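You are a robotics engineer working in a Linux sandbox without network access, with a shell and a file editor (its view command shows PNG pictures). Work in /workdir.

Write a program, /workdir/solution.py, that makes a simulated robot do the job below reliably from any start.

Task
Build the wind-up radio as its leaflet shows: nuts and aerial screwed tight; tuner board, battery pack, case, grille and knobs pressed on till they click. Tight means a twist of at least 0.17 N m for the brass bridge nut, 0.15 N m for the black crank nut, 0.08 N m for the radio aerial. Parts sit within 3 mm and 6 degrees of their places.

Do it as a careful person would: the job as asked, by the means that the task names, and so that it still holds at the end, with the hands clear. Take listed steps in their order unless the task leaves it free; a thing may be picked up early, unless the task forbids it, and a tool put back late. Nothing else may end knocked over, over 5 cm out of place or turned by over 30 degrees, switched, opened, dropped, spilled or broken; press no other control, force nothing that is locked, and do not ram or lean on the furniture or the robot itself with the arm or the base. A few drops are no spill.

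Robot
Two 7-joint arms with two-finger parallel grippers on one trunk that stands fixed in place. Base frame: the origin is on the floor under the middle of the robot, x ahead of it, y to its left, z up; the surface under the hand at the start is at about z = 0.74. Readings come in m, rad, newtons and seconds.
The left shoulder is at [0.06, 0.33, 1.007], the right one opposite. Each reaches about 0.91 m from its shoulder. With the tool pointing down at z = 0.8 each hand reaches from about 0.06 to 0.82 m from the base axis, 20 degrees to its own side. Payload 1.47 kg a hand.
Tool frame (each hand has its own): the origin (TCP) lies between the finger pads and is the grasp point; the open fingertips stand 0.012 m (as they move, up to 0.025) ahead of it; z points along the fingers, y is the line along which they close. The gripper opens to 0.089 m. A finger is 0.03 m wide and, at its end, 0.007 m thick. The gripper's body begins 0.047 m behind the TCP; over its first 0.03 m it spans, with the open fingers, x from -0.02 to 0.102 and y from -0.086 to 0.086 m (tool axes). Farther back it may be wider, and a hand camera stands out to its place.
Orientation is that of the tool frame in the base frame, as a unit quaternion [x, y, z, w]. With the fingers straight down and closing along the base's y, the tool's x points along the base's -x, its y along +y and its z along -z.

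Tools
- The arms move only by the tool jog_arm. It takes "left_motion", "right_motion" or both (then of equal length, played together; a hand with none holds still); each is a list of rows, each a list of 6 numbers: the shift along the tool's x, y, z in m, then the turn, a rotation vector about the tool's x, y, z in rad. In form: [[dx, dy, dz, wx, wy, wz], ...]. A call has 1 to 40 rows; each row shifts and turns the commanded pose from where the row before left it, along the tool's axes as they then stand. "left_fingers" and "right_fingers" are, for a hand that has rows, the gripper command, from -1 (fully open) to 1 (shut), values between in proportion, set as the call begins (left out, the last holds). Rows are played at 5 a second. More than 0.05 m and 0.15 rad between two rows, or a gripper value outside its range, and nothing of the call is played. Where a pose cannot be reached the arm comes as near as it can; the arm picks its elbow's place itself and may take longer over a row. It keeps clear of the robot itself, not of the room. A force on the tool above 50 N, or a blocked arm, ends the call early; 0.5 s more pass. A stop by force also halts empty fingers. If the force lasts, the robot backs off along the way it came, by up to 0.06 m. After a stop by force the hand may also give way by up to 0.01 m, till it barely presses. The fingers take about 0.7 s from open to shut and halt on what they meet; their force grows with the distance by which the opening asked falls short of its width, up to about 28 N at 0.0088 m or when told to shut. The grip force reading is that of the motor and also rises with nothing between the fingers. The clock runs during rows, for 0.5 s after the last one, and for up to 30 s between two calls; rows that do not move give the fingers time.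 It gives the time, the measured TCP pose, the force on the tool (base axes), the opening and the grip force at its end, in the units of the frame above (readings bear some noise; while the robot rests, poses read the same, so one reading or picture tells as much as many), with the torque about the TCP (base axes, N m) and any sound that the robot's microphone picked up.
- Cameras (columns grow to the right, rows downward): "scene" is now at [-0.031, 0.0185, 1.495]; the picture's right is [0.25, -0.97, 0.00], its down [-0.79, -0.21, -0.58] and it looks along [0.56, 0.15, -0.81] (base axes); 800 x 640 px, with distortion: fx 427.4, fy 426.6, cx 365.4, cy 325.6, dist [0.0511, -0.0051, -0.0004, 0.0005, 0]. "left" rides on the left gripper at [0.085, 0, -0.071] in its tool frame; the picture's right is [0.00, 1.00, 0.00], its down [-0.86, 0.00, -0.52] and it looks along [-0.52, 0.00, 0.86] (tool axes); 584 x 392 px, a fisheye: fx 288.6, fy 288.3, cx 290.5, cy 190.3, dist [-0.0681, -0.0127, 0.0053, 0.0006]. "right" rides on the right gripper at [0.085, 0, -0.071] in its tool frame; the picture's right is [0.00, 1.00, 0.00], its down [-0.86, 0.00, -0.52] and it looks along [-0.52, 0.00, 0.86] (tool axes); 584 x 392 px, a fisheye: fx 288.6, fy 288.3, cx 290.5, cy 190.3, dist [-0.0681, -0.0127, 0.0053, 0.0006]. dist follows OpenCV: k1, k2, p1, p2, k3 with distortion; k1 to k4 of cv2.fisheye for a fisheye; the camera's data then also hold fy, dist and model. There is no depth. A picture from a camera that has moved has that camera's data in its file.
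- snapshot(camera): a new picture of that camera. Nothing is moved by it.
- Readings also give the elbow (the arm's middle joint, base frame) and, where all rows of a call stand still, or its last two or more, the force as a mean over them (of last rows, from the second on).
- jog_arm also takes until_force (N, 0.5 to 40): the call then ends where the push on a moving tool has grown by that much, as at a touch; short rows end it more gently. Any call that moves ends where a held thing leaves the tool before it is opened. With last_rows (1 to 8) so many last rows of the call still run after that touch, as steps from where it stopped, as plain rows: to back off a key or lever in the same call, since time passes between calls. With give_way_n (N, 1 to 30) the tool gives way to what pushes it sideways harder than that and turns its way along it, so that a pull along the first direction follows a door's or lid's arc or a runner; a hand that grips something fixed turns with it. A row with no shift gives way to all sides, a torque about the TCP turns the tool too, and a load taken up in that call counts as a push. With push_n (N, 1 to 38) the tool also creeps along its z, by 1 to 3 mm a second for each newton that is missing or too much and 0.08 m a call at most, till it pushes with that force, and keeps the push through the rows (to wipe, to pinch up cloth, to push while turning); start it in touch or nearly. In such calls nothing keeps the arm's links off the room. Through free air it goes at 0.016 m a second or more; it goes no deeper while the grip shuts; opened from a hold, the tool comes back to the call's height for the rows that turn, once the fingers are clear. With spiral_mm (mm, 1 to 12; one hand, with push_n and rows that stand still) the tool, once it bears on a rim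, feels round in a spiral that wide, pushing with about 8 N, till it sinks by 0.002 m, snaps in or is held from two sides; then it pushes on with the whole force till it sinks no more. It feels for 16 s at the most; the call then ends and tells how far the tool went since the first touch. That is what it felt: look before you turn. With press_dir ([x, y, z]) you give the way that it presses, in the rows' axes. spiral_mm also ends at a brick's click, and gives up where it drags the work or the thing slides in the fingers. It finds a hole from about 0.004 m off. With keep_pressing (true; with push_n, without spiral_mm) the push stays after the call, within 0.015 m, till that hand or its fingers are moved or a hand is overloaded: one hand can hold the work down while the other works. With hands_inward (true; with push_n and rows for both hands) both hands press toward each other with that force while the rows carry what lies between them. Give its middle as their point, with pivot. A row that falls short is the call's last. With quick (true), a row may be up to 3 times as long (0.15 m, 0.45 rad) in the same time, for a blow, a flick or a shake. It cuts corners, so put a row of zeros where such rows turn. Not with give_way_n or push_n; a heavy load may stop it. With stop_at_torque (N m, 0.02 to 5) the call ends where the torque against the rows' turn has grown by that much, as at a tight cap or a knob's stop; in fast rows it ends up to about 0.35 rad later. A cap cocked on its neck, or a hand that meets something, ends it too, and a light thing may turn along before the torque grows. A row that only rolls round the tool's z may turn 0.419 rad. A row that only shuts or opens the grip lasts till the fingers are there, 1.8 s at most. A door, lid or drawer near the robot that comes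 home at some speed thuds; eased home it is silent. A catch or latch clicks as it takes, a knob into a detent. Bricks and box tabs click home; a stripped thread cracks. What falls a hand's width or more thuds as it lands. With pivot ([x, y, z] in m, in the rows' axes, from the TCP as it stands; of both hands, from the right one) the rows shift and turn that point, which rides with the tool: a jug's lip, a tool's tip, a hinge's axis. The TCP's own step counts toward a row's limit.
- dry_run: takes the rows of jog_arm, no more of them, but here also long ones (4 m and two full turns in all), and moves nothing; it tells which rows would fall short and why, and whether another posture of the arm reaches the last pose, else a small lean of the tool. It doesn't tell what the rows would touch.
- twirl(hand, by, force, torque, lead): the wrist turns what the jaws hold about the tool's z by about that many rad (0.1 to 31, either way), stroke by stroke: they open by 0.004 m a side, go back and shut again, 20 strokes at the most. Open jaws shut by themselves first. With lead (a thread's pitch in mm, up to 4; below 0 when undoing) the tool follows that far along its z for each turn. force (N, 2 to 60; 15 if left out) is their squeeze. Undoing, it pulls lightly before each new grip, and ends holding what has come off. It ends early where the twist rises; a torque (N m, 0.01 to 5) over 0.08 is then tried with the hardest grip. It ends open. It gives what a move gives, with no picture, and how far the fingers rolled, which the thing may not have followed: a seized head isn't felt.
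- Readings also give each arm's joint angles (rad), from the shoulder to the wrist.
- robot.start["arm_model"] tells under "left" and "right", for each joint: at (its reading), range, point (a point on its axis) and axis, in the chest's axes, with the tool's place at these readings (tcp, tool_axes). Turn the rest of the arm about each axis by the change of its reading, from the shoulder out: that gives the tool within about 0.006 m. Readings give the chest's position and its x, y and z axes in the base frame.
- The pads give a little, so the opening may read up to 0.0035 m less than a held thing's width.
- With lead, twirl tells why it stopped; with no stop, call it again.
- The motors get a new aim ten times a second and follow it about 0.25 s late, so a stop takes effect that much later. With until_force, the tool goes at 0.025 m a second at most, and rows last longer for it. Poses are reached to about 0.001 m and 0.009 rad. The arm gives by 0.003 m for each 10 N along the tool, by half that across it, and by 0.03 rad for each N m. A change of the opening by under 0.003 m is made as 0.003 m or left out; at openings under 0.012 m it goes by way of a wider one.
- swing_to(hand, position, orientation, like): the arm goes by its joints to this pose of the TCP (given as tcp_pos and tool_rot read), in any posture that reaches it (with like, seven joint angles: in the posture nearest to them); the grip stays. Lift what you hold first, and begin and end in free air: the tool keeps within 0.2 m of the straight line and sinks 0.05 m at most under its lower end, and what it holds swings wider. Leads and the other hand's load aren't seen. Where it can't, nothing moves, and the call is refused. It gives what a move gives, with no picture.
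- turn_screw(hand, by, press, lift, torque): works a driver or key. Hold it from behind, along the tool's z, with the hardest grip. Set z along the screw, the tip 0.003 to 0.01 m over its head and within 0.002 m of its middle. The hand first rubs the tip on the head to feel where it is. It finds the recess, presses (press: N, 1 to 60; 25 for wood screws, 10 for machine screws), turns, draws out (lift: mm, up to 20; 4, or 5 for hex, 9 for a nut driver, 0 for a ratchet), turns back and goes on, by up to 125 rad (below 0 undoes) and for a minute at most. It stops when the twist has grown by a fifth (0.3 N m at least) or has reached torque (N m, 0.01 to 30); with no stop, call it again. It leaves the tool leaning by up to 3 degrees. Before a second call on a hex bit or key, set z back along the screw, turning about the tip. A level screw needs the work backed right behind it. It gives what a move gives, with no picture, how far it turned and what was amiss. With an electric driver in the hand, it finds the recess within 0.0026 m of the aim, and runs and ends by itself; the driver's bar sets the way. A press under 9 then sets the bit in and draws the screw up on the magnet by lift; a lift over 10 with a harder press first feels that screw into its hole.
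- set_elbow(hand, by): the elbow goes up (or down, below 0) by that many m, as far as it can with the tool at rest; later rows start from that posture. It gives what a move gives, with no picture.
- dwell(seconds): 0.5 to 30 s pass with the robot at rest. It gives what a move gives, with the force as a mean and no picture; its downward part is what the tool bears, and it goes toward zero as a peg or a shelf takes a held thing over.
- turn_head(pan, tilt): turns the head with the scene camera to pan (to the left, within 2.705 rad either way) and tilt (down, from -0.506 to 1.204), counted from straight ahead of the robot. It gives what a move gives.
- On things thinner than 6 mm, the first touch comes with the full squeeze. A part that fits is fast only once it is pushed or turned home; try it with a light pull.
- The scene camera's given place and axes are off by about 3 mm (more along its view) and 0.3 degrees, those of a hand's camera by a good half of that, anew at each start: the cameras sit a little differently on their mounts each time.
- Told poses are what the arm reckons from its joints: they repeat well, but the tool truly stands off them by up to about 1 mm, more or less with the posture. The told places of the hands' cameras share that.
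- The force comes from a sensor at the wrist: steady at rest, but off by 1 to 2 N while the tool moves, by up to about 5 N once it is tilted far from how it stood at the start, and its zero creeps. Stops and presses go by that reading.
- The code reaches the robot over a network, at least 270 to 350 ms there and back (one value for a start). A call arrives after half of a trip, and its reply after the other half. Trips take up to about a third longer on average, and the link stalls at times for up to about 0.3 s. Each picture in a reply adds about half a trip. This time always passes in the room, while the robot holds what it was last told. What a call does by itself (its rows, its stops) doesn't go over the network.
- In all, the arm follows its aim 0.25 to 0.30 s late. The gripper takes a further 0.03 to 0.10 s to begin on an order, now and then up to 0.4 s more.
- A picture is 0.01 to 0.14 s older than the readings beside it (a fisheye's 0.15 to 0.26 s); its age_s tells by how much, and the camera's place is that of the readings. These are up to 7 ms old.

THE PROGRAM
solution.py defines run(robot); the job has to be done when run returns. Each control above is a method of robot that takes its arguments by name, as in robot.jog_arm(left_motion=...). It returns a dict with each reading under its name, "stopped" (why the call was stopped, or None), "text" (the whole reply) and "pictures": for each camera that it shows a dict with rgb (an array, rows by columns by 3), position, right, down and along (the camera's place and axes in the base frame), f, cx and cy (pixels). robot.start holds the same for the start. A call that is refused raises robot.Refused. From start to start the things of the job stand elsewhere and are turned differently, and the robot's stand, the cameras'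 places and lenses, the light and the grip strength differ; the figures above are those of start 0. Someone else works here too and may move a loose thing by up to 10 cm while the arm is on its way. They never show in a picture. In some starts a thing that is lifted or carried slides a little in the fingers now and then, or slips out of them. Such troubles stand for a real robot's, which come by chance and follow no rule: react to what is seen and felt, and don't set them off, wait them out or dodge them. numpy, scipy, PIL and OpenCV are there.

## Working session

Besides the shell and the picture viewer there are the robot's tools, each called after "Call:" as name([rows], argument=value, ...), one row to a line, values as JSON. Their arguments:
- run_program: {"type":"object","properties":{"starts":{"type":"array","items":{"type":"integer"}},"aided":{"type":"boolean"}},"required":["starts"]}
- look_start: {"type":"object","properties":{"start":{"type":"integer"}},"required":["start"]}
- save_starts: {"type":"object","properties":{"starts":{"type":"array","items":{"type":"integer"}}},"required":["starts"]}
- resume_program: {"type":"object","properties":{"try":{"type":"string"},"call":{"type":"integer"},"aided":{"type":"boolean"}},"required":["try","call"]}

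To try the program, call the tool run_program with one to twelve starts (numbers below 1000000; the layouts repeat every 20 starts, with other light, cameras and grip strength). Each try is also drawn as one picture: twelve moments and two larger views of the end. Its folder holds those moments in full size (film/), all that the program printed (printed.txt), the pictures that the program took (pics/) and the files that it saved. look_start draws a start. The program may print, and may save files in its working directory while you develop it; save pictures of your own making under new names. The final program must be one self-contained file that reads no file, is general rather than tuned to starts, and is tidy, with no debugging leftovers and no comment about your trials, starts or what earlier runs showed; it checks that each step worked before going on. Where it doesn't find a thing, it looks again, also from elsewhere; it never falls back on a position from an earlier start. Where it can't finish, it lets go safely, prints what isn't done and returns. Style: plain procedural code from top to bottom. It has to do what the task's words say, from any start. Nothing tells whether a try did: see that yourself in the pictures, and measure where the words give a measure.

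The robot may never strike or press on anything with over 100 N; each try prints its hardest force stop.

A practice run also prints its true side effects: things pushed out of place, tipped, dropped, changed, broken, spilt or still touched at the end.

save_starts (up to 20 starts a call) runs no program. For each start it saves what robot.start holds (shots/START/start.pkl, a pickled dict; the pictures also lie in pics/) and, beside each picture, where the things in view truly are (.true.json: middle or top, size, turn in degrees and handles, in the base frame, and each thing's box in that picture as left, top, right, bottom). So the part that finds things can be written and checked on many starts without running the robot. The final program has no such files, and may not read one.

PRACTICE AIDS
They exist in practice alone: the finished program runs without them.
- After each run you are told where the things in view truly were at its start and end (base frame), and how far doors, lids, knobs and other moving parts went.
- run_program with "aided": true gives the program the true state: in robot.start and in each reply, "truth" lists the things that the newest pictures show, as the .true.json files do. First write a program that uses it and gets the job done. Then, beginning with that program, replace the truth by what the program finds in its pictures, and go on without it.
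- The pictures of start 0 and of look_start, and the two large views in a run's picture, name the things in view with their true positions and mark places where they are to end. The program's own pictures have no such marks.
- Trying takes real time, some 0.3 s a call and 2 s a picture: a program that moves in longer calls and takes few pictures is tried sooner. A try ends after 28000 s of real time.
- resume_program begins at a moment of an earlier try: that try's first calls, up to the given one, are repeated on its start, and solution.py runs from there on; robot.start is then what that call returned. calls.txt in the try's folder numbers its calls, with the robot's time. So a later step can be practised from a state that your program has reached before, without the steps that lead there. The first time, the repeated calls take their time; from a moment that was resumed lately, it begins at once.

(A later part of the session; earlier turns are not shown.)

```bash
cd /workdir; wc runs/011_start*/log.txt; cut -c1-330 runs/011_start4/log.txt | head -150
```

```text
   401   5839  34132 runs/011_start1/log.txt
    73   1169   6860 runs/011_start12/log.txt
   414   6148  35651 runs/011_start4/log.txt
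   375   5618  32686 runs/011_start6/log.txt
  1263  18774 109329 total
   1    6.6  . jog_arm right motion=29 [ 330.4 -309.2 1379.5] F [-0.8, 0.0, 0.7] Tz 0.0 w88.8 
   2   10.4  . swing_to left  [333.3 500.  994.7] F [-0.7, -0.6, 0.0] Tz 0.04 w88.8 
   5   15.4  . swing_to left  [593.8 499.6 995.1] F [-0.7, 0.0, 0.2] Tz 0.01 w88.8 
   8   20.0  . swing_to left  [593.5 239.9 995.4] F [-0.5, 0.0, -0.1] Tz 0.0 w88.8 
  11   24.2  . swing_to left  [ 314.   239.7 1003.5] F [-0.3, -0.1, 0.1] Tz 0.01 w88.8 
  14   29.2  . swing_to left  [ 199.9  600.3 1119.4] F [0.3, 0.1, -0.4] Tz 0.01 w88.8 
  15   31.2  . swing_to right  [ 296.3 -299.9 1016.3] F [-0.2, -0.2, 0.1] Tz 0.01 w88.8 
  18   35.2  . swing_to right  [ 593.9 -300.   995.2] F [-0.6, 0.2, 0.4] Tz -0.01 w88.8 
  21   39.2  . swing_to right  [593.7 -30.  995.1] F [-0.8, 0.2, -0.1] Tz 0.0 w88.8 
  24   43.0  . swing_to right  [333.  -30.1 995.4] F [-0.3, 0.2, 0.2] Tz -0.01 w88.8 
  26   44.5 {'left': array([ 0., -0., -0.]), 'right': array([-0., -0.,  0.])} -0.6110000000000001 leaflet[887. 146. 879.] tilt60 c2.1 s0.50? case[617. 454. 779.] tilt0 c2.2 s0.72? rack[ 640. -227.  754.] tilt0 c1.3 s0.56? chassis[629. 166. 796.] tilt0 c2.2 s0.52?
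  26   44.5 recognised bridge[ 567. -198.  769.] tilt0 c2.1 s0.64?; grille[390. 329. 746.] tilt0 c2.1 s0.81?; speaker[568. -16. 764.] tilt0 c1.6 s0.61?; drum[ 473. -105.  780.] tilt0 c1.4 s0.60?; red gear[646. -21. 757.] tilt0 c2.3 s0.66?; battery[382. -94. 747.] tilt90 c2.1 s0.65?; cream gear[ 460. -324.  757.] tilt0 c2.1 s0.58
  26   44.5 examine [0.33 0.12 0.76] 0.05
  27   77.1  . swing_to right  [310.5 116.3 853.9] F [0.1, -0.3, 0.1] Tz 0.01 w88.8 
  30   83.4  . swing_to right  [315.9 116.4 854.3] F [0.3, -0.2, 0.2] Tz 0.01 w88.8 
  33   88.0  . swing_to right  [330.8 130.3 853.9] F [-0.5, -0.2, -0.4] Tz 0.03 w88.8 
  35   89.3 recognised tuner[351. 140. 745.] tilt90 c1.4 s0.64?; missing ['spacer']
  35   89.3 examine [ 0.68 -0.06  0.76] 0.05
  36   97.5  . swing_to right  [676.2 -83.3 851. ] F [-0.5, 0.2, 0.4] Tz 0.0 w88.8 
  39  103.9  . swing_to right  [675.9 -78.6 851.5] F [0.3, -0.8, 0.5] Tz 0.01 w88.8 
  42  111.7  . swing_to right  [661.2 -63.9 852.3] F [0.1, -0.1, 0.2] Tz 0.01 w88.8 
  44  113.1 recognised spacer[673. -73. 748.] tilt90 c1.6 s0.57?; spacer[717. -81. 758.] tilt0 c1.5 s0.58?; missing []
  44  113.1 saved s1
  44  113.1 plan drum[ 473. -105.  780.] tilt0 c1.4 s0.60 left w16 th0 tip[ 0.  0. 57.] pick 0 3s
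  45  119.4  . jog_arm left motion=1 fingers=0.414 [ 200.1  599.6 1119.6] F [0.5, 0.0, -0.4] Tz 0.0 w25.6 
  46  123.4  . swing_to right  [ 329.9 -310.  1379.3] F [-0.6, 0.0, 0.3] Tz 0.0 w88.8 
  47  126.7  . swing_to left  [ 473.2 -105.8  886.7] F [0.3, -0.2, -0.5] Tz 0.01 w25.6 
  48  127.8  . jog_arm left motion=1 [ 474.5 -105.3  858.8] F [0.6, 0.0, -0.2] Tz 0.0 w25.6 
  50  129.2 confirm drum[ 473. -106.  780.] tilt0 c1.3 s0.57 [-0.7 -0.5  0. ]
  51  131.0  . jog_arm left motion=1 [ 472.8 -105.8  851.6] F [0.5, -0.1, -0.7] Tz 0.0 w25.6 
  52  133.4  . jog_arm left motion=5 until_force=5.0 [ 473.2 -105.4  822.4] F [0.8, -0.1, -0.5] Tz 0.0 w25.6 
  53  134.9  . jog_arm left motion=1 fingers=1.0 [ 472.9 -105.4  822.5] F [0.2, 0.0, -0.3] Tz 0.0 w16.0 
  54  136.3  . jog_arm left motion=3 [ 472.4 -104.7  846.7] F [0.5, -0.1, -2.4] Tz -0.01 w16.0 
  54  136.3 saved h1
  55  139.9  . jog_arm left motion=13 [677.9 128.8 960.5] F [0.7, 0.0, -1.9] Tz 0.0 w16.0 
  57  141.2 load drum 0.44 [-0.2 -0.2 -0. ] [ 0. -0. -0.]
  57  141.2 radio 0.58 [ 0.3  0.6 -0.1] [0. 0. 0.]
  58  143.2  . jog_arm left motion=2 [677.7 128.2 937.1] F [0.6, 0.2, -1.6] Tz 0.01 w16.0 
  59  145.1  . jog_arm left motion=4 until_force=4.0 [677.8 128.3 928.4] F [1.0, 1.7, -1.7] Tz 0.01 w16.0 
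  60  150.3  . jog_arm left motion=8 until_force=5.0 [678.2 128.7 834.3] F [0.5, 0.9, -0.3] Tz 0.01 w16.0 stopped in row 8 (left hand): touch
  61  151.8  . jog_arm left motion=3 until_force=5.0 [678.2 128.7 834.3] F [-2.0, 2.8, 3.0] Tz 0.01 w16.0 
  61  151.8 ## drum height 0.2
  64  155.4  . jog_arm left motion=1 fingers=0.414 [678.1 128.7 834.3] F [0.8, 0.0, -0.2] Tz 0.0 w26.5 
  65  157.0  . jog_arm left motion=3 [678.4 128.3 866.5] F [0.8, 0.0, -1.0] Tz 0.0 w26.5 
  67  158.3 radio 0.55 [ 0.2  0.2 -0. ] [-0.  -0.   0.1]
  67  158.3 saved s9
  67  158.3 examine [ 0.38 -0.09  0.75] 0.05
  68  160.5  . jog_arm left motion=1 fingers=-1.0 [678.4 128.3 866.5] F [0.8, 0.0, -0.6] Tz 0.0 w88.8 
  69  161.7  . jog_arm left motion=1 [678.2 128.6 874.1] F [0.8, 0.0, -0.6] Tz 0.0 w88.8 
  70  164.5  . swing_to left  [382.8 -75.2 873.2] F [1.0, 0.1, -0.7] Tz -0.01 w88.8 
  71  165.7  . jog_arm left motion=1 [382.6 -74.8 843.3] F [0.9, -0.2, -0.5] Tz 0.0 w88.8 
  74  172.9  . swing_to left  [383.  -79.3 844.1] F [1.3, 0.3, -1.2] Tz -0.05 w88.8 
  77  177.7  . swing_to left  [397.  -94.4 844. ] F [1.4, 0.4, 0.1] Tz 0.02 w88.8 
  79  179.0 recognised battery[381. -95. 746.] tilt90 c1.8 s0.54?; missing []
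contacts [1885.14 1901.87]
  79  179.0 plan battery[381. -95. 746.] tilt90 c1.8 s0.54 right w28 th60 tip[-4.  0. 34.] pick -30 1s
  80  183.3  . jog_arm right motion=1 fingers=0.144 [ 330.  -310.  1379.9] F [-0.3, 0.0, 0.4] Tz 0.0 w38.4 
  81  186.7  . swing_to left  [ 199.8  600.  1120.3] F [0.8, 0.2, -0.1] Tz 0.0 w88.8 
  82  189.4  . swing_to right  [416.4 -88.4 824.3] F [0.8, 0.2, -1.1] Tz 0.01 w38.0 
  83  190.5  . jog_arm right motion=1 [416.3 -87.  795.9] F [0.6, -0.4, -0.3] Tz -0.03 w38.4 
  85  191.9 confirm battery[379. -95. 747.] tilt90 c1.9 s0.62 [-2.7 -0.1  0.3]
  86  193.7  . jog_arm right motion=1 [411.4 -88.1 789.8] F [0.7, -0.8, -0.7] Tz -0.06 w38.0 
  87  195.8  . jog_arm right motion=4 until_force=5.0 [400.6 -90.4 771.5] F [0.7, -0.3, -0.7] Tz -0.02 w38.0 
  88  197.1  . jog_arm right motion=1 fingers=1.0 [400.6 -90.3 771.6] F [0.7, -0.2, -0.6] Tz -0.03 w29.6 
  89  198.6  . jog_arm right motion=3 [400.3 -90.5 796.5] F [0.5, -0.6, -1.3] Tz -0.04 w29.6 
  89  198.6 saved h9
  90  203.3  . jog_arm right motion=18 [512.7 204.8 839.1] F [-0.7, 0.2, 0.4] Tz -0.01 w29.6 
  92  204.6 load battery 0.42 [-0.2  0.2 -0.1] [-0.  -0.  -0.1]
  92  204.6 radio 0.48 [-0.3 -0.7  0.2] [-0.   0.  -0.1]
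  93  206.6  . jog_arm right motion=2 [511.  205.8 821.1] F [-0.9, -0.2, 0.3] Tz 0.03 w29.6 
  95  208.0 load battery 0.40 [-0.1 -0.  -0. ] [ 0.  -0.1  0.1]
  95  208.0 radio 0.48 [-0.1 -0.   0.3] [ 0.  0. -0.]
  96  209.9  . jog_arm right motion=1 [511.4 205.2 817.6] F [-0.5, 0.2, 0.3] Tz -0.02 w29.6 
  97  211.6  . jog_arm right motion=4 until_force=4.0 [511.5 205.4 810.3] F [0.0, 0.1, 0.7] Tz -0.02 w29.6 
  98  213.0  . jog_arm right motion=4 until_force=5.0 [511.9 205.9 809.9] F [0.2, 0.5, 1.2] Tz -0.04 w29.6 stopped in row 2 (right hand): touch
  98  213.0 ## battery height 10.5
  99  215.0  . jog_arm right motion=5 push_n=10 press_dir=[-0.87  0.01  0.49] [511.8 206.1 809.7] F [-3.5, -2.9, 9.5] Tz -0.05 w29.6 
  99  215.0 h 10.575709235781337
 100  216.8  . jog_arm right motion=5 push_n=16 press_dir=[-0.88  0.01  0.48] [511.8 206.2 809.4] F [-4.3, -3.8, 15.5] Tz -0.04 w29.2 
 100  216.8 h 10.432437480276567
 101  218.8  . jog_arm right motion=5 push_n=22 press_dir=[-0.88  0.01  0.48] [512.7 206.  808.5] F [-6.8, -7.0, 21.9] Tz -0.15 w29.2 
 101  218.8 h 9.71693898310223
 102  220.7  . jog_arm right motion=5 push_n=30 press_dir=[-0.88  0.01  0.47] [513.3 205.7 794.6] F [-7.6, -8.4, 24.6] Tz -0.16 w28.8 heard: snap
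 102  220.7 h -4.0398950904290025
 103  221.8  . jog_arm right motion=1 [513.8 205.6 795. ] F [-1.4, -2.6, 10.8] Tz -0.12 w28.8 
 106  225.5  . jog_arm right motion=1 fingers=0.144 [513.6 205.7 795. ] F [-0.7, 0.5, 0.7] Tz -0.05 w38.0 
 107  226.8  . jog_arm right motion=2 [487.8 205.6 799.9] F [-0.5, 0.6, 0.6] Tz -0.08 w38.0 
 109  228.2 radio 0.51 [-0.  -0.   0.3] [ 0.   0.  -0.1]
 109  228.2 saved s10
 109  228.2 plan tuner[351. 140. 745.] tilt90 c1.4 s0.64 left w52 th60 tip[ 0.  6. 46.] pick -30 put 45 tilt15 [0.4  0.22] 8s
 110  238.0  . jog_arm left motion=1 fingers=-0.387 [ 200.   600.1 1120.2] F [0.6, 0.0, 0.0] Tz 0.0 w61.9 
 111  239.3  . jog_arm right motion=2 [487.6 206.4 859.2] F [-0.8, 0.5, 0.7] Tz -0.07 w38.0 
 112  243.0  . swing_to right  [ 329.7 -309.9 1380.2] F [-0.4, 0.4, 0.8] Tz -0.05 w38.0 
 113  245.9  . swing_to left  [391.8 136.9 822.9] F [1.7, 0.6, -0.2] Tz 0.05 w61.9 
 114  247.0  . jog_arm left motion=1 [391.6 137.7 793.3] F [1.7, 0.4, -0.1] Tz 0.03 w61.9 
 116  248.3 confirm tuner[350. 140. 745.] tilt90 c0.7 s0.45 [-1.1  0.2  0.1]
 117  250.2  . jog_arm left motion=1 [388.  137.4 788.3] F [1.7, 0.8, -0.1] Tz 0.06 w61.9 
 118  252.3  . jog_arm left motion=4 until_force=5.0 [376.7 137.6 770. ] F [1.7, 0.9, -0.3] Tz 0.07 w61.9 
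 119  254.1  . jog_arm left motion=1 fingers=1.0 [376.9 137.7 770.3] F [1.6, 0.6, -0.2] Tz 0.05 w52.1 
 120  255.6  . jog_arm left motion=3 [377.1 138.1 794.7] F [1.5, 0.4, -0.7] Tz 0.03 w52.1 
 121  260.2  . jog_arm left motion=18 [392.2 215.3 831.1] F [-0.4, -0.1, 1.5] Tz -0.04 w52.1 
 123  261.6 load tuner 0.61 [ 0.4 -0.1  0.1] [-0.  -0.   0.1]
 124  265.3  . jog_arm left motion=6 until_force=3.0 [391.3 215.2 806.2] F [-0.7, 0.0, 2.2] Tz -0.06 w52.1 stopped in row 6 (left hand): touch
 125  266.5  . jog_arm left motion=1 fingers=-0.387 [391.3 215.2 806.2] F [-0.7, 0.1, 2.0] Tz -0.07 w61.5 
 126  267.9  . jog_arm left motion=2 [381.9 199.3 825.1] F [-0.6, -0.2, 1.6] Tz -0.05 w61.5 
 126  267.9 examine [0.4  0.23 0.77] 0.05
 127  269.4  . jog_arm left motion=1 fingers=-1.0 [382.1 199.  825.2] F [-0.6, 0.0, 1.8] Tz -0.07 w88.4 
 128  271.8  . jog_arm left motion=7 [372.2 181.7 851.9] F [0.0, -0.2, 1.1] Tz 0.01 w88.4 
 131  276.2  . swing_to left  [407.3 243.7 867.8] F [1.2, 0.6, -0.9] Tz -0.02 w88.4 
 134  281.0  . swing_to left  [407.6 217.  867.3] F [0.7, 0.5, 0.4] Tz 0.04 w88.4 
 136  282.4 recognised tuner[398. 228. 771.] tilt0 c1.4 s0.73?; missing []
 136  282.4 plan tuner[398. 228. 771.] tilt0 c1.4 s0.73 left w52 th0 tip[ 0.  4. 23.] pick 0 0s
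 137  288.1  . jog_arm left motion=1 fingers=-0.387 [407.7 217.1 867.4] F [0.7, 0.4, 0.5] Tz 0.04 w61.5 
 138  289.2  . jog_arm left motion=1 [407.4 217.2 868.9] F [0.7, 0.3, 0.5] Tz 0.03 w61.5 
 139  291.7  . swing_to left  [396.3 224.6 868.1] F [1.1, 0.3, 0.0] Tz 0.0 w61.5 
 140  292.9  . jog_arm left motion=1 [396.6 223.9 838.7] F [0.9, 0.2, 0.1] Tz 0.0 w61.5 
 142  294.2 confirm tuner[399. 227. 771.] tilt0 c1.8 s0.74 [ 0.3 -0.5 -0. ]
 143  296.1  . jog_arm left motion=1 [396.8 223.9 832.6] F [0.9, 0.6, -0.2] Tz 0.0 w61.5 
 144  299.2  . jog_arm left motion=6 until_force=5.0 [396.7 224.7 784.3] F [0.8, 0.6, 0.0] Tz 0.0 w61.5 
 145  301.2  . jog_arm left motion=1 fingers=1.0 [396.6 224.6 784.6] F [1.0, 0.6, 0.1] Tz 0.0 w52.1 
 146  302.8  . jog_arm left motion=3 [397.  224.8 809.8] F [0.8, 0.7, -0.5] Tz 0.0 w52.1 
 146  302.8 saved h10
 147  306.2  . jog_arm left motion=11 [609.8 198.1 841.5] F [0.9, 0.2, -0.5] Tz 0.0 w52.1 
 149  307.6 load tuner 0.45 [-0.4  0.  -0.1] [ 0.   0.  -0.1]
 149  307.6 radio 0.46 [ 0.3  0.5 -0. ] [0.  0.  0.1]
 150  309.5  . jog_arm left motion=2 [609.6 197.2 819.9] F [1.2, 0.2, -0.4] Tz 0.0 w52.1 
 151  311.2  . jog_arm left motion=4 until_force=4.0 [610.2 197.6 811.9] F [0.9, 0.2, -0.3] Tz 0.0 w52.1 
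 152  313.1  . jog_arm left motion=4 until_force=5.0 [610.5 197.5 809.9] F [0.9, 0.5, 0.4] Tz 0.01 w52.1 stopped in row 4 (left hand): touch
 153  314.9  . jog_arm left motion=4 until_force=5.0 [610.6 197.5 809.8] F [1.0, 0.4, 0.6] Tz 0.01 w52.1 stopped in row 4 (left hand): touch
 153  314.9 ## tuner height 2.0
 154  316.8  . jog_arm left motion=5 push_n=10 press_dir=[ 0. -0.  1.] [610.7 197.6 809.6] F [-4.2, 1.8, 10.2] Tz 0.0 w52.1 
 154  316.8 h 1.756142399093663
 155  318.7  . jog_arm left motion=5 push_n=16 press_dir=[ 0. -0.  1.] [610.5 197.9 808.5] F [-8.5, 3.1, 16.2] Tz -0.05 w52.1 heard: snap
 155  318.7 h 0.6561423990936732
 156  320.6  . jog_arm left motion=5 push_n=22 press_dir=[ 0. -0.  1.] [610.5 197.9 808.4] F [-10.5, 3.4, 21.1] Tz -0.05 w52.1 
 156  320.6 h 0.5561423990936842
 157  322.5  . jog_arm left motion=5 push_n=30 press_dir=[ 0. -0.  1.] [610.4 197.5 806.6] F [-16.5, 4.8, 29.9] Tz -0.02 w51.7 
 157  322.5 h -1.248861101683263
 158  323.6  . jog_arm left motion=1 [610.3 197.5 806.6] F [-10.8, 3.1, 18.4] Tz 0.02 w52.1 
 161  327.7  . jog_arm left motion=1 fingers=-0.387 [610.3 197.5 806.7] F [1.0, 0.1, -0.3] Tz 0.0 w61.5 
 162  329.4  . jog_arm left motion=4 [610.6 197.3 851.9] F [1.3, 0.2, 0.2] Tz 0.0 w61.5 
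 164  330.9 radio 0.52 [-0.4  0.3 -0.1] [ 0. -0. -0.]
 164  330.9 saved s11
 164  330.9 plan speaker[568. -16. 764.] tilt0 c1.6 s0.61 left w56 th0 tip[ 0.  0. 36.] pick 0 2s
 165  334.4  . jog_arm left motion=1 fingers=-0.477 [610.6 197.3 851.7] F [1.4, 0.2, -0.1] Tz 0.0 w65.5 
 166  335.7  . jog_arm left motion=1 [610.7 197.4 886.1] F [1.2, 0.1, -0.1] Tz -0.01 w65.5 
 167  337.2  . swing_to left  [567.1 -17.3 885. ] F [1.2, 0.4, -0.1] Tz -0.01 w65.5 
 168  338.6  . jog_arm left motion=2 [569.3 -14.3 826.4] F [1.3, 0.2, 0.6] Tz 0.0 w65.5 
 170  340.0 confirm speaker[567. -17. 764.] tilt0 c2.2 s0.58 [-1.  -1.4 -0.2]
 171  341.8  . jog_arm left motion=1 [567.2 -17.  819.8] F [0.8, 0.5, 0.3] Tz 0.0 w65.5 
```

```bash
cd /workdir; sed -n '151,414p' runs/011_start4/log.txt | cut -c1-260 | grep -v "motion=1 fingers" | awk '{$1="";print}' | sed 's/jog_arm //; s/motion=/m/; s/press_dir=\[[^]]*\]//' | cut -c1-250
```

```text
 344.0 . left m4 until_force=5.0 [567.4 -17.3 796.7] F [1.1, 0.2, 0.0] Tz 0.0 w65.5
 347.3 . left m3 [567.3 -17.1 821.5] F [1.2, 0.3, -1.2] Tz 0.0 w55.6
 347.3 saved h11
 351.3 . left m15 [699.4 197.8 842.8] F [0.9, 0.2, -0.9] Tz 0.0 w55.6
 352.8 load speaker 0.34 [-0.9 -0. -0.1] [ 0. 0. -0.]
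 352.8 radio 0.54 [ 0.2 -0.1 0.1] [-0. -0. -0.1]
 354.7 . left m2 [698. 197.7 821.9] F [1.3, 0.4, -0.8] Tz 0.0 w55.6
 356.4 . left m4 until_force=4.0 [698. 197.8 813.7] F [1.3, 0.3, -1.1] Tz 0.0 w55.6
 358.1 . left m4 until_force=5.0 [698.6 197.9 809.2] F [-0.7, 0.9, 2.8] Tz -0.01 w55.6
 358.1 ## speaker height 0.7
 363.0 . left m2 [698.1 197.3 834.7] F [0.8, 0.0, -0.2] Tz 0.0 w65.9
 364.4 radio 0.53 [0. 0.1 0. ] [-0. -0. -0.]
 364.4 saved s12
 364.4 plan case[617. 454. 779.] tilt0 c2.2 s0.72 left w20 th0 tip[ 0. 16. 64.] pick 0 0s
 368.1 . left m2 [698.1 197. 895.2] F [1.6, 0.2, -0.1] Tz 0.0 w30.0
 371.1 . swing_to left [617.1 437.4 895.2] F [1.0, 0.3, 0.0] Tz 0.0 w30.0
 372.4 . left m1 [616.8 437.9 855.2] F [1.3, 0.4, -0.1] Tz 0.0 w30.0
 373.8 confirm case[616. 454. 779.] tilt0 c1.9 s0.68 [-0.4 -0.3 0.1]
 375.7 . left m1 [617. 436.9 850.1] F [1.3, 0.1, 0.3] Tz 0.0 w30.0
 377.8 . left m4 until_force=5.0 [617.4 437.1 828.6] F [1.2, 0.4, 0.1] Tz 0.0 w30.0
 380.7 . left m3 [617. 436.9 853.8] F [1.1, 0.0, -2.4] Tz -0.01 w20.8
 380.7 saved h12
 384.7 . left m15 [629.7 149.5 905.9] F [1.3, 0.1, -2.1] Tz 0.0 w20.8
 386.1 load case 0.45 [ 0.1 -0.1 -0.2] [-0. 0.1 -0.1]
 386.1 radio 0.00 [0. 0. 0.] [0. 0. 0.]
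 388.0 . left m2 [628.8 148.6 883.4] F [1.4, 0.0, -2.4] Tz 0.0 w20.8
 389.8 . left m4 until_force=4.0 [628.7 148.5 875.5] F [1.1, 0.2, -2.5] Tz 0.01 w20.8
 392.7 . left m5 until_force=5.0 [629.5 149. 842.6] F [0.7, 0.1, -1.9] Tz 0.02 w20.8 stopped in row 5 (left hand): touch
 394.4 . left m4 until_force=5.0 [629.5 149. 842.6] F [0.8, 0.4, -2.0] Tz 0.02 w20.8 stopped in row 4 (left hand): touch
 394.4 ## case height 2.6
 396.3 . left m5 push_n=10  [629.6 149.1 842.2] F [-4.6, 2.3, 7.2] Tz 0.05 w20.8
 396.3 h 2.166726280839847
 398.2 . left m5 push_n=16  [629.6 149. 841.9] F [-6.0, 3.0, 14.0] Tz 0.06 w20.8
 398.2 h 1.9002447194157879
 400.1 . left m5 push_n=22  [628.9 149.4 841.1] F [-12.3, 4.9, 20.6] Tz 0.07 w20.8 heard: snap
 400.1 h 1.100244719415765
 401.9 . left m5 push_n=30  [628.9 149.4 841.1] F [-15.7, 5.8, 27.1] Tz 0.09 w20.8
 401.9 h 1.100244719415765
 403.0 . left m1 [629. 149.4 841. ] F [-8.2, 4.1, 13.7] Tz 0.13 w20.8
 408.0 . left m2 [628.7 148.8 856.7] F [1.2, 0.2, -0.2] Tz -0.01 w30.4
 409.4 radio 0.48 [-0. -0.4 0.2] [0. 0. 0.2]
 409.4 saved s13
 409.4 plan knob[465. 171. 748.] tilt0 c2.1 s0.75 left w25 th0 tip[0. 0. 1.] pick 0 2s
 414.9 . left m1 [628.2 149.1 883.7] F [1.0, 0.3, 0.1] Tz 0.0 w34.4
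 419.1 . swing_to left [465.7 171.1 882.8] F [1.3, 0.3, -0.1] Tz 0.0 w34.4
 420.6 . left m3 [464.7 169.9 793.2] F [0.9, -0.1, 0.1] Tz 0.0 w34.4
 422.0 confirm knob[464. 170. 748.] tilt0 c1.3 s0.48 [-1.5 -0.9 -0.1]
 423.8 . left m1 [464.6 170.7 787.5] F [1.4, 0.1, 0.0] Tz 0.0 w34.4
 425.9 . left m4 until_force=5.0 [464.5 170.6 766.6] F [1.3, 0.0, 0.2] Tz 0.0 w34.4
 428.8 . left m3 [464.1 170.9 791. ] F [1.2, 0.0, -0.2] Tz -0.01 w24.4
 428.8 saved h13
 431.9 . left m11 [634.2 197.1 876.8] F [1.0, 0.0, -0.2] Tz -0.01 w24.4
 433.3 load knob 0.38 [-0.8 -0. -0.1] [ 0. 0. -0.]
 433.3 radio 0.63 [-0.3 0.1 0.2] [-0. 0. -0.1]
 435.3 . left m2 [633.7 196.1 856. ] F [0.9, 0.1, -0.1] Tz -0.01 w24.4
 437.1 . left m4 until_force=4.0 [633.3 195.7 846.6] F [1.0, 0.3, 0.2] Tz -0.01 w24.4
 439.0 . left m4 until_force=5.0 [633.6 196. 843.9] F [0.5, 0.2, 0.8] Tz 0.0 w24.4 stopped in row 4 (left hand): touch
 440.7 . left m3 until_force=5.0 [633.7 196. 843.9] F [0.3, 0.1, 0.7] Tz 0.0 w24.4 stopped in row 3 (left hand): touch
 440.7 ## knob height 1.3
 442.6 . left m5 push_n=10  [633.8 196. 843.7] F [-4.3, 2.0, 10.4] Tz 0.01 w24.4
 442.6 h 1.109163470604149
 444.5 . left m5 push_n=16  [633.9 196. 843.6] F [-8.1, 3.5, 17.4] Tz 0.01 w24.4
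 444.5 h 1.0101408550496487
 446.4 . left m5 push_n=22  [633.5 196.2 842.5] F [-9.9, 4.4, 20.8] Tz 0.03 w24.4 heard: snap
 446.4 h -0.08985473994298221
 448.3 . left m5 push_n=30  [633.7 196.6 840.7] F [-15.9, 6.9, 31.3] Tz 0.03 w24.4
 448.3 h -1.889804126515557
 449.4 . left m1 [633.7 196.7 840.7] F [-9.0, 5.5, 17.8] Tz -0.05 w24.4
 454.8 . left m2 [634. 196.4 858.3] F [1.1, 0.2, 0.0] Tz 0.0 w34.4
 456.2 radio 0.56 [-0.3 -0.1 0.2] [ 0. -0. -0.]
 456.2 saved s14
 456.2 plan knob[603. 310. 748.] tilt0 c2.1 s0.77 left w25 th0 tip[0. 0. 1.] pick 0 2s
 462.0 . left m4 [ 633.1 195.8 1002.2] F [0.7, 0.1, -0.7] Tz -0.01 w34.4
 466.6 . swing_to left [ 602.8 310.2 1003. ] F [0.8, 0.3, -0.2] Tz 0.0 w34.4
 468.7 . left m6 [603.1 309.7 792.9] F [1.2, 0.1, 0.3] Tz 0.0 w34.4
 470.0 confirm knob[602. 311. 748.] tilt0 c2.1 s0.51 [-0.4 0.6 -0.2]
 471.8 . left m1 [603.2 311.2 787.6] F [1.0, -0.1, 0.1] Tz 0.0 w34.4
 473.9 . left m4 until_force=5.0 [603. 310.8 766.1] F [0.9, 0.3, 0.4] Tz 0.01 w34.4
 476.8 . left m3 [602.9 311.1 791.1] F [0.8, 0.1, -0.1] Tz -0.01 w24.8
 476.8 saved h14
 480.1 . left m11 [587.6 198.5 875.7] F [0.9, 0.2, 0.1] Tz 0.0 w24.8
 481.5 load knob 0.28 [-0. -0.1 0.1] [ 0. 0. -0.]
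 481.5 radio 0.57 [ 0. -0.1 0.3] [ 0. -0. -0.]
 483.5 . left m2 [588.2 197.7 855.2] F [1.0, 0.1, -0.1] Tz 0.0 w24.8
 485.2 . left m4 until_force=4.0 [588.5 198.2 846.2] F [1.1, 0.3, 0.0] Tz 0.0 w24.8
 487.3 . left m4 until_force=5.0 [588.9 198.1 843.7] F [0.7, 0.3, 0.4] Tz 0.01 w24.8 stopped in row 4 (left hand): touch
 489.0 . left m3 until_force=5.0 [588.8 198. 843.7] F [0.5, 0.4, 0.5] Tz 0.0 w24.8 stopped in row 3 (left hand): touch
 489.0 ## knob height 1.3
 490.9 . left m5 push_n=10  [589. 198.1 843.5] F [-2.6, 1.6, 9.9] Tz 0.0 w24.8
 490.9 h 1.1440810468162503
 492.8 . left m5 push_n=16  [589.1 198.1 843.3] F [-6.2, 2.7, 16.3] Tz -0.01 w24.8
 492.8 h 0.9436801363742059
 494.6 . left m5 push_n=22  [589.1 198.7 841.5] F [-8.4, 3.2, 21.4] Tz 0.02 w24.8 heard: snap
 494.6 h -0.8562503949565564
 496.6 . left m5 push_n=30  [589.6 198.8 840. ] F [-12.9, 5.2, 29.4] Tz 0.0 w24.4
 496.6 h -2.3560762998710434
 497.6 . left m1 [589.6 198.9 840. ] F [-5.6, 3.4, 15.5] Tz 0.0 w24.4
 502.9 . left m2 [588.7 198.4 857.7] F [0.5, 0.6, 0.0] Tz -0.01 w34.9
 504.3 radio 0.41 [0.2 0.3 0.2] [ 0. -0. -0.]
 504.3 saved s15
 504.3 plan grille[390. 329. 746.] tilt0 c2.1 s0.81 left w58 th0 tip[0. 0. 2.] pick 0 1s
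 509.2 . left m1 [587.9 197.6 879.9] F [0.8, 0.2, 0.0] Tz 0.0 w67.6
 512.0 . swing_to left [389.3 329.2 879.5] F [0.7, -0.1, -0.1] Tz 0.0 w67.6
 513.5 . left m3 [389.9 329.4 789.9] F [0.7, 0.4, 0.1] Tz 0.0 w67.6
 514.9 confirm grille[390. 328. 746.] tilt0 c-1.1 s0.53? [-0. -0.8 -0. ]
 grille isn't where it was
 514.9 examine [0.39 0.33 0.75] 0.05
 519.3 . left m7 [402.8 320.6 843.2] F [0.7, 0.1, 0.5] Tz 0.02 w88.8
 524.1 . swing_to left [390. 343.1 843.7] F [1.1, 0.1, -1.1] Tz -0.03 w88.8
 530.1 . swing_to left [381.9 315.4 843. ] F [0.2, 0.2, 0.6] Tz 0.0 w88.8
 531.5 recognised grille[390. 329. 746.] tilt0 c1.9 s0.68?; missing []
 531.5 plan grille[390. 329. 746.] tilt0 c1.9 s0.68 left w58 th0 tip[0. 0. 2.] pick 0 1s
 540.9 . swing_to left [389.5 328.6 819.1] F [0.4, 0.3, 0.2] Tz 0.01 w67.6
 542.0 . left m1 [390.1 328.6 790. ] F [0.4, 0.4, -0.1] Tz 0.0 w67.6
 543.4 confirm grille[389. 329. 746.] tilt0 c-0.3 s0.56? [-0.3 0.1 -0.1]
 grille isn't where it was
 543.4 examine [0.39 0.33 0.75] 0.05
 548.1 . left m7 [398.7 312.3 841.9] F [0.4, 0.1, 0.2] Tz 0.01 w88.8
 554.6 . swing_to left [396.8 315.9 842.6] F [0.4, 0.2, 0.6] Tz 0.01 w88.8
 559.0 . swing_to left [402.1 336.3 843.3] F [1.3, 0.2, -0.6] Tz -0.01 w88.8
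 560.4 recognised grille[389. 329. 746.] tilt0 c2.2 s0.69?; missing []
 560.4 plan grille[389. 329. 746.] tilt0 c2.2 s0.69 left w58 th0 tip[0. 0. 2.] pick 0 1s
 566.4 . swing_to left [389.2 328.8 819.4] F [0.7, 0.2, 0.0] Tz 0.0 w67.6
 567.5 . left m1 [389.6 328.8 789.2] F [0.6, 0.0, 0.2] Tz 0.01 w67.6
 568.9 confirm grille[389. 329. 746.] tilt0 c0.7 s0.68 [0. 0.4 0.1]
 570.7 . left m1 [389.7 328.5 783.9] F [0.2, 0.3, 0.3] Tz 0.0 w67.6
 572.9 . left m4 until_force=5.0 [389.5 328.8 762.9] F [0.5, 0.3, 0.2] Tz 0.01 w67.6
 576.3 . left m3 [389.2 328.8 787.3] F [0.2, 0.4, -0.2] Tz 0.01 w58.0
 576.3 saved h15
 580.3 . left m15 [698.7 197. 869. ] F [0.4, 0.3, -0.3] Tz 0.0 w58.0
 581.7 load grille 0.72 [-0.1 -0.1 -0.5] [ 0. -0.4 0. ]
 581.7 radio 0.55 [-0. 0.6 0.1] [ 0. -0. 0.2]
 583.8 . left m2 [698.1 198.4 849.6] F [0.3, 0.5, -0.2] Tz 0.01 w58.0
 585.1 load grille 0.73 [-0. 0. 0.] [-0. -0. -0.]
 585.1 radio 0.55 [-0. 0.1 0.1] [ 0. -0. -0.]
 586.9 . left m1 [698.4 197.3 846.7] F [0.7, 0.4, 0.1] Tz 0.0 w58.0
 588.6 . left m4 until_force=4.0 [699.1 197.4 839.3] F [0.1, 0.7, 1.6] Tz 0.0 w58.0
 590.5 . left m3 until_force=5.0 [699. 197.4 839.3] F [0.3, 0.6, 1.2] Tz 0.0 w58.0 stopped in row 3 (left hand): touch
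 590.5 ## grille height 1.6
 592.4 . left m5 push_n=10  [699.4 197.5 839.1] F [-2.5, 1.6, 9.7] Tz 0.0 w58.0
 592.4 h 1.3627511900468763
 594.3 . left m5 push_n=16  [699.7 197.6 838.9] F [-6.7, 2.4, 16.4] Tz 0.0 w58.0
 594.3 h 1.163032329378269
 596.2 . left m5 push_n=22  [698.9 197.7 837. ] F [-10.8, 3.5, 20.7] Tz -0.01 w58.0 heard: snap
 596.2 h -0.7366876912128645
 598.1 . left m5 push_n=30  [699. 197.7 836.9] F [-16.8, 4.5, 30.3] Tz 0.0 w58.0
 598.1 h -0.8366876912128535
 599.3 . left m1 [699. 197.7 836.9] F [-10.7, 3.0, 19.6] Tz 0.0 w58.0
 604.8 . left m2 [698.5 196.9 851.1] F [0.6, 0.3, 0.2] Tz 0.0 w68.0
 606.1 radio 0.54 [-0.2 -0.1 0.1] [ 0.1 -0. 0.1]
 606.1 saved s16
 606.1 plan crank[464. 53. 754.] tilt0 c1.2 s0.75 left w24 th0 tip[0. 0. 2.] pick 0 0s
 610.0 . left m2 [698.1 196.9 911.2] F [0.2, 0.3, -0.3] Tz 0.0 w34.0
 613.8 . swing_to left [462.8 31.3 913.4] F [0.6, 0.2, -0.2] Tz 0.0 w34.0
 615.3 . left m3 [464.5 29.8 794.3] F [0.3, -0.1, 0.3] Tz -0.01 w34.0
 616.6 confirm crank[462. 52. 754.] tilt0 c0.3 s0.67 [-1.1 -0.9 0. ]
 618.4 . left m1 [462.5 29.8 788.5] F [0.4, 0.1, 0.0] Tz 0.01 w34.0
 620.5 . left m4 until_force=5.0 [462.2 29.8 767.7] F [0.3, 0.1, 0.3] Tz 0.0 w34.0
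 623.5 . left m3 [462.6 30.2 792.6] F [0.9, 0.3, 0.1] Tz 0.0 w22.1
 623.5 saved h16
 627.9 . left m17 [676.6 128.8 903.9] F [0.6, 0.2, -0.2] Tz 0.0 w22.1
 629.3 load crank 0.54 [-0.5 -0.1 -0.2] [-0. -0.1 0. ]
 629.3 radio 0.53 [ 0.1 -0.7 -0. ] [ 0. -0. -0.3]
 631.4 . left m2 [680. 128.9 885.4] F [0.4, 0.1, 0.1] Tz 0.0 w22.1
 632.8 load crank 0.59 [-0. 0. -0.] [ 0. -0. 0.]
 632.8 radio 0.55 [ 0.1 -0.2 -0.1] [ 0. -0. -0.1]
 634.6 . left m1 [678.6 128.7 884.7] F [0.5, 0.2, -0.1] Tz 0.0 w22.1
 636.0 load crank 0.58 [-0. 0.1 0. ] [-0. -0. 0.1]
 636.0 radio 0.53 [ 0. 0.1 -0. ] [ 0. -0. -0.1]
 637.9 . left m1 [678.9 129.2 881.7] F [0.6, 0.2, 0.2] Tz 0.0 w22.1
 639.6 . left m4 until_force=4.0 [679.3 129. 873.6] F [0.1, 0.5, 0.2] Tz 0.0 w22.1
 641.9 . left m4 until_force=5.0 [679.3 128.8 860.2] F [0.7, 0.2, 0.7] Tz 0.01 w22.1 stopped in row 4 (left hand): touch
 643.9 . left m3 until_force=5.0 [679.3 128.8 860.2] F [0.5, 0.2, 0.7] Tz 0.0 w22.1 stopped in row 3 (left hand): touch
 643.9 ## crank height 0.8
 648.5 . left m2 [678.5 128.9 887.1] F [0.7, -0.1, 0.1] Tz 0.0 w33.6
 649.9 radio 0.51 [-0.1 0. -0. ] [ 0. -0. 0.1]
 649.9 saved s17
 649.9 plan aerial[ 693. -327. 798.] tilt0 c0.2 s0.57 right w6 th0 tip[ 0. 0. 49.] pick 0 8s
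 662.0 . left m1 [678.7 129.2 916.4] F [0.7, 0.3, 0.3] Tz 0.01 w33.6
 665.8 . swing_to left [ 200.6 600.3 1119.9] F [0.4, -0.1, 0.1] Tz 0.01 w33.6
 669.4 . swing_to right [ 692.9 -326.8 917.3] F [-0.3, 0.0, 0.1] Tz 0.02 w16.0
 670.7 . right m1 [ 692.5 -327.3 887.6] F [-0.4, -0.1, -0.5] Tz 0.02 w16.0
 672.1 confirm aerial[ 692. -327. 798.] tilt0 c0.7 s0.58 [-1.1 -0.5 -0. ]
 673.8 . right m1 [ 692.2 -327.3 881.5] F [0.0, -0.2, -0.3] Tz 0.01 w16.0
 677.7 . right m6 until_force=5.0 [ 692.5 -327. 818.1] F [-0.1, -0.1, 0.3] Tz 0.02 w16.0
 680.8 . right m3 [ 692.2 -327.1 842.6] F [-0.4, -0.1, -0.1] Tz 0.01 w6.1
 680.8 saved h17
 685.2 . right m17 [527.8 124. 925.4] F [-0.3, -0.2, -0.1] Tz 0.01 w6.1
 686.6 load aerial 0.42 [-0.4 -0.1 0.1] [ 0. -0.4 0. ]
 686.6 radio 0.60 [-0.8 -0.4 0.1] [0. 0. 0.]
 688.6 . right m2 [530.7 126.3 904.1] F [-0.2, -0.5, 0.0] Tz 0.02 w6.1
 690.0 load aerial 0.42 [ 0.3 -0. 0. ] [0. 0.2 0. ]
 690.0 radio 0.53 [ 0. -0.2 0.1] [ 0. 0. -0.1]
 691.8 . right m1 [530.5 125.9 902.2] F [0.0, -0.4, -0.2] Tz 0.01 w6.1
 693.8 . right m4 until_force=4.0 [530.9 126.1 896.8] F [-0.7, -0.5, -0.2] Tz 0.02 w6.1 stopped in row 4 (right hand): touch
 695.7 . right m3 until_force=4.0 [530.8 125.9 896.6] F [-0.6, -0.4, -0.3] Tz 0.01 w6.1 stopped in row 3 (right hand): touch
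 713.3 . right m3 push_n=8 spiral_mm=3  [528.9 127.6 893.7] F [-4.2, -11.8, 11.3] Tz 0.02 w6.1 the right tool went since the first touch: [-0.0013, 0.0023, -0.0008]
 715.1 . right m4 until_force=5.0 [528.8 127.6 893.7] F [-0.3, -1.2, 1.1] Tz 0.02 w6.1 stopped in row 4 (right hand): touch
 715.1 ## aerial height 4.8
 782.7 . twirl right by=25 lead=1.0 torque=0.11 [528.3 127.7 890.3] F [-0.2, -0.1, 0.1] Tz 0.01 w12.8 fingers rolled: 19.199 | strokes: 7
 850.0 . twirl right by=25 lead=1.0 torque=0.11 [528. 127.1 889.2] F [0.0, -0.5, 0.2] Tz 0.02 w12.8 fingers rolled: 11.292 | strokes: 8 | stopped: it turns too hard, or the strokes slip, at about 0.06 N m
 850.0 h 0.3341707817334644
 855.5 . right m5 [528.4 127.3 959. ] F [-0.5, -0.2, 0.0] Tz 0.01 w16.0
 857.0 radio 0.64 [ 1.9 -0.5 0.1] [ 0. 0. -0.7]
 857.0 saved s18
 857.0 plan black nut[662. 44. 748.] tilt0 c1.2 s0.69 left w25 th0 tip[0. 0. 4.] pick 0 0s
 860.5 . right m1 [528.3 127.4 989.2] F [0.0, -0.3, 0.5] Tz 0.01 w16.0
 863.8 . swing_to right [ 329.9 -310.3 1379.6] F [-0.9, 0.3, 0.8] Tz -0.02 w16.0
 866.8 . swing_to left [662.4 43.5 884.3] F [0.0, 0.1, 0.5] Tz 0.0 w33.2
 868.5 . left m3 [662.5 45. 797. ] F [0.1, 0.6, 0.2] Tz 0.0 w33.2
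 869.9 confirm black nut[661. 43. 748.] tilt0 c1.8 s0.67 [-1. -0.8 -0.1]
 871.7 . left m1 [661.6 43.2 791.5] F [-0.1, 0.5, 0.3] Tz 0.0 w33.6
 873.8 . left m4 until_force=5.0 [661.4 43.7 769.4] F [0.5, 1.0, 0.4] Tz -0.01 w33.2
 876.7 . left m3 [661.9 43.5 793.8] F [0.0, 0.8, 0.3] Tz 0.01 w24.8
 876.7 saved h18
 879.6 . left m9 [676.5 130. 905.5] F [0.0, 0.8, 0.4] Tz -0.01 w24.8
 881.1 load black nut 0.46 [-1.2 -0.1 -0.1] [-0. 0. 0.]
 881.1 radio 0.58 [0.5 0.2 0.1] [-0. -0. 0.1]
 883.1 . left m2 [675.3 127.9 886.6] F [0.1, 0.7, 0.5] Tz 0.0 w24.8
 884.5 load black nut 0.45 [ 0.2 -0. -0. ] [-0. -0. -0.]
 884.5 radio 0.58 [-0.2 -0. 0.1] [-0. -0. -0.]
 886.3 . left m1 [676.3 127.8 887.7] F [0.2, 0.5, 0.6] Tz 0.0 w24.8
 887.6 load black nut 0.42 [-0. 0. 0.] [-0. 0. 0.]
 887.6 radio 0.58 [0.5 0.1 0.1] [-0. 0. 0.]
 889.7 . left m1 [675.6 128.8 883.3] F [0.0, 0.8, 0.1] Tz 0.0 w24.8
 891.7 . left m4 until_force=4.0 [676.1 128.7 875.8] F [0.9, 0.7, 0.6] Tz 0.0 w24.8 stopped in row 4 (left hand): touch
 893.0 . left m2 until_force=4.0 [676.2 128.7 875.8] F [0.2, 0.9, 0.9] Tz 0.0 w24.8
 894.5 . left m4 until_force=5.0 [676.2 128.7 875.8] F [0.1, 0.8, 1.1] Tz 0.0 w24.8 stopped in row 3 (left hand): touch
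 894.5 ## black nut height 5.5
 955.6 . twirl left by=25 lead=1.0 torque=0.2 [676. 129.1 873.7] F [0.2, 0.3, 0.6] Tz -0.01 w37.6 fingers rolled: 17.279 | strokes: 7
 1015.4 . twirl left by=25 lead=1.0 torque=0.2 [676.1 129.1 872.7] F [0.2, 0.6, 0.7] Tz -0.01 w37.2 fingers rolled: 15.882 | strokes: 6
 1049.0 . twirl left by=25 lead=1.0 torque=0.2 [675.7 129.2 872.4] F [0.2, -0.2, 0.7] Tz 0.0 w36.7 fingers rolled: 4.52 | strokes: 4 | stopped: the twist at the wrist rose to the torque asked for
 1049.0 h 2.136260580999666
 1053.4 . left m2 [675.3 129.9 898.9] F [0.0, 0.0, 0.9] Tz 0.0 w34.0
 1054.8 radio 0.64 [-0.3 0.4 0. ] [ 0. -0. -0.1]
 1054.8 saved end
 1054.8 cpu 94
```

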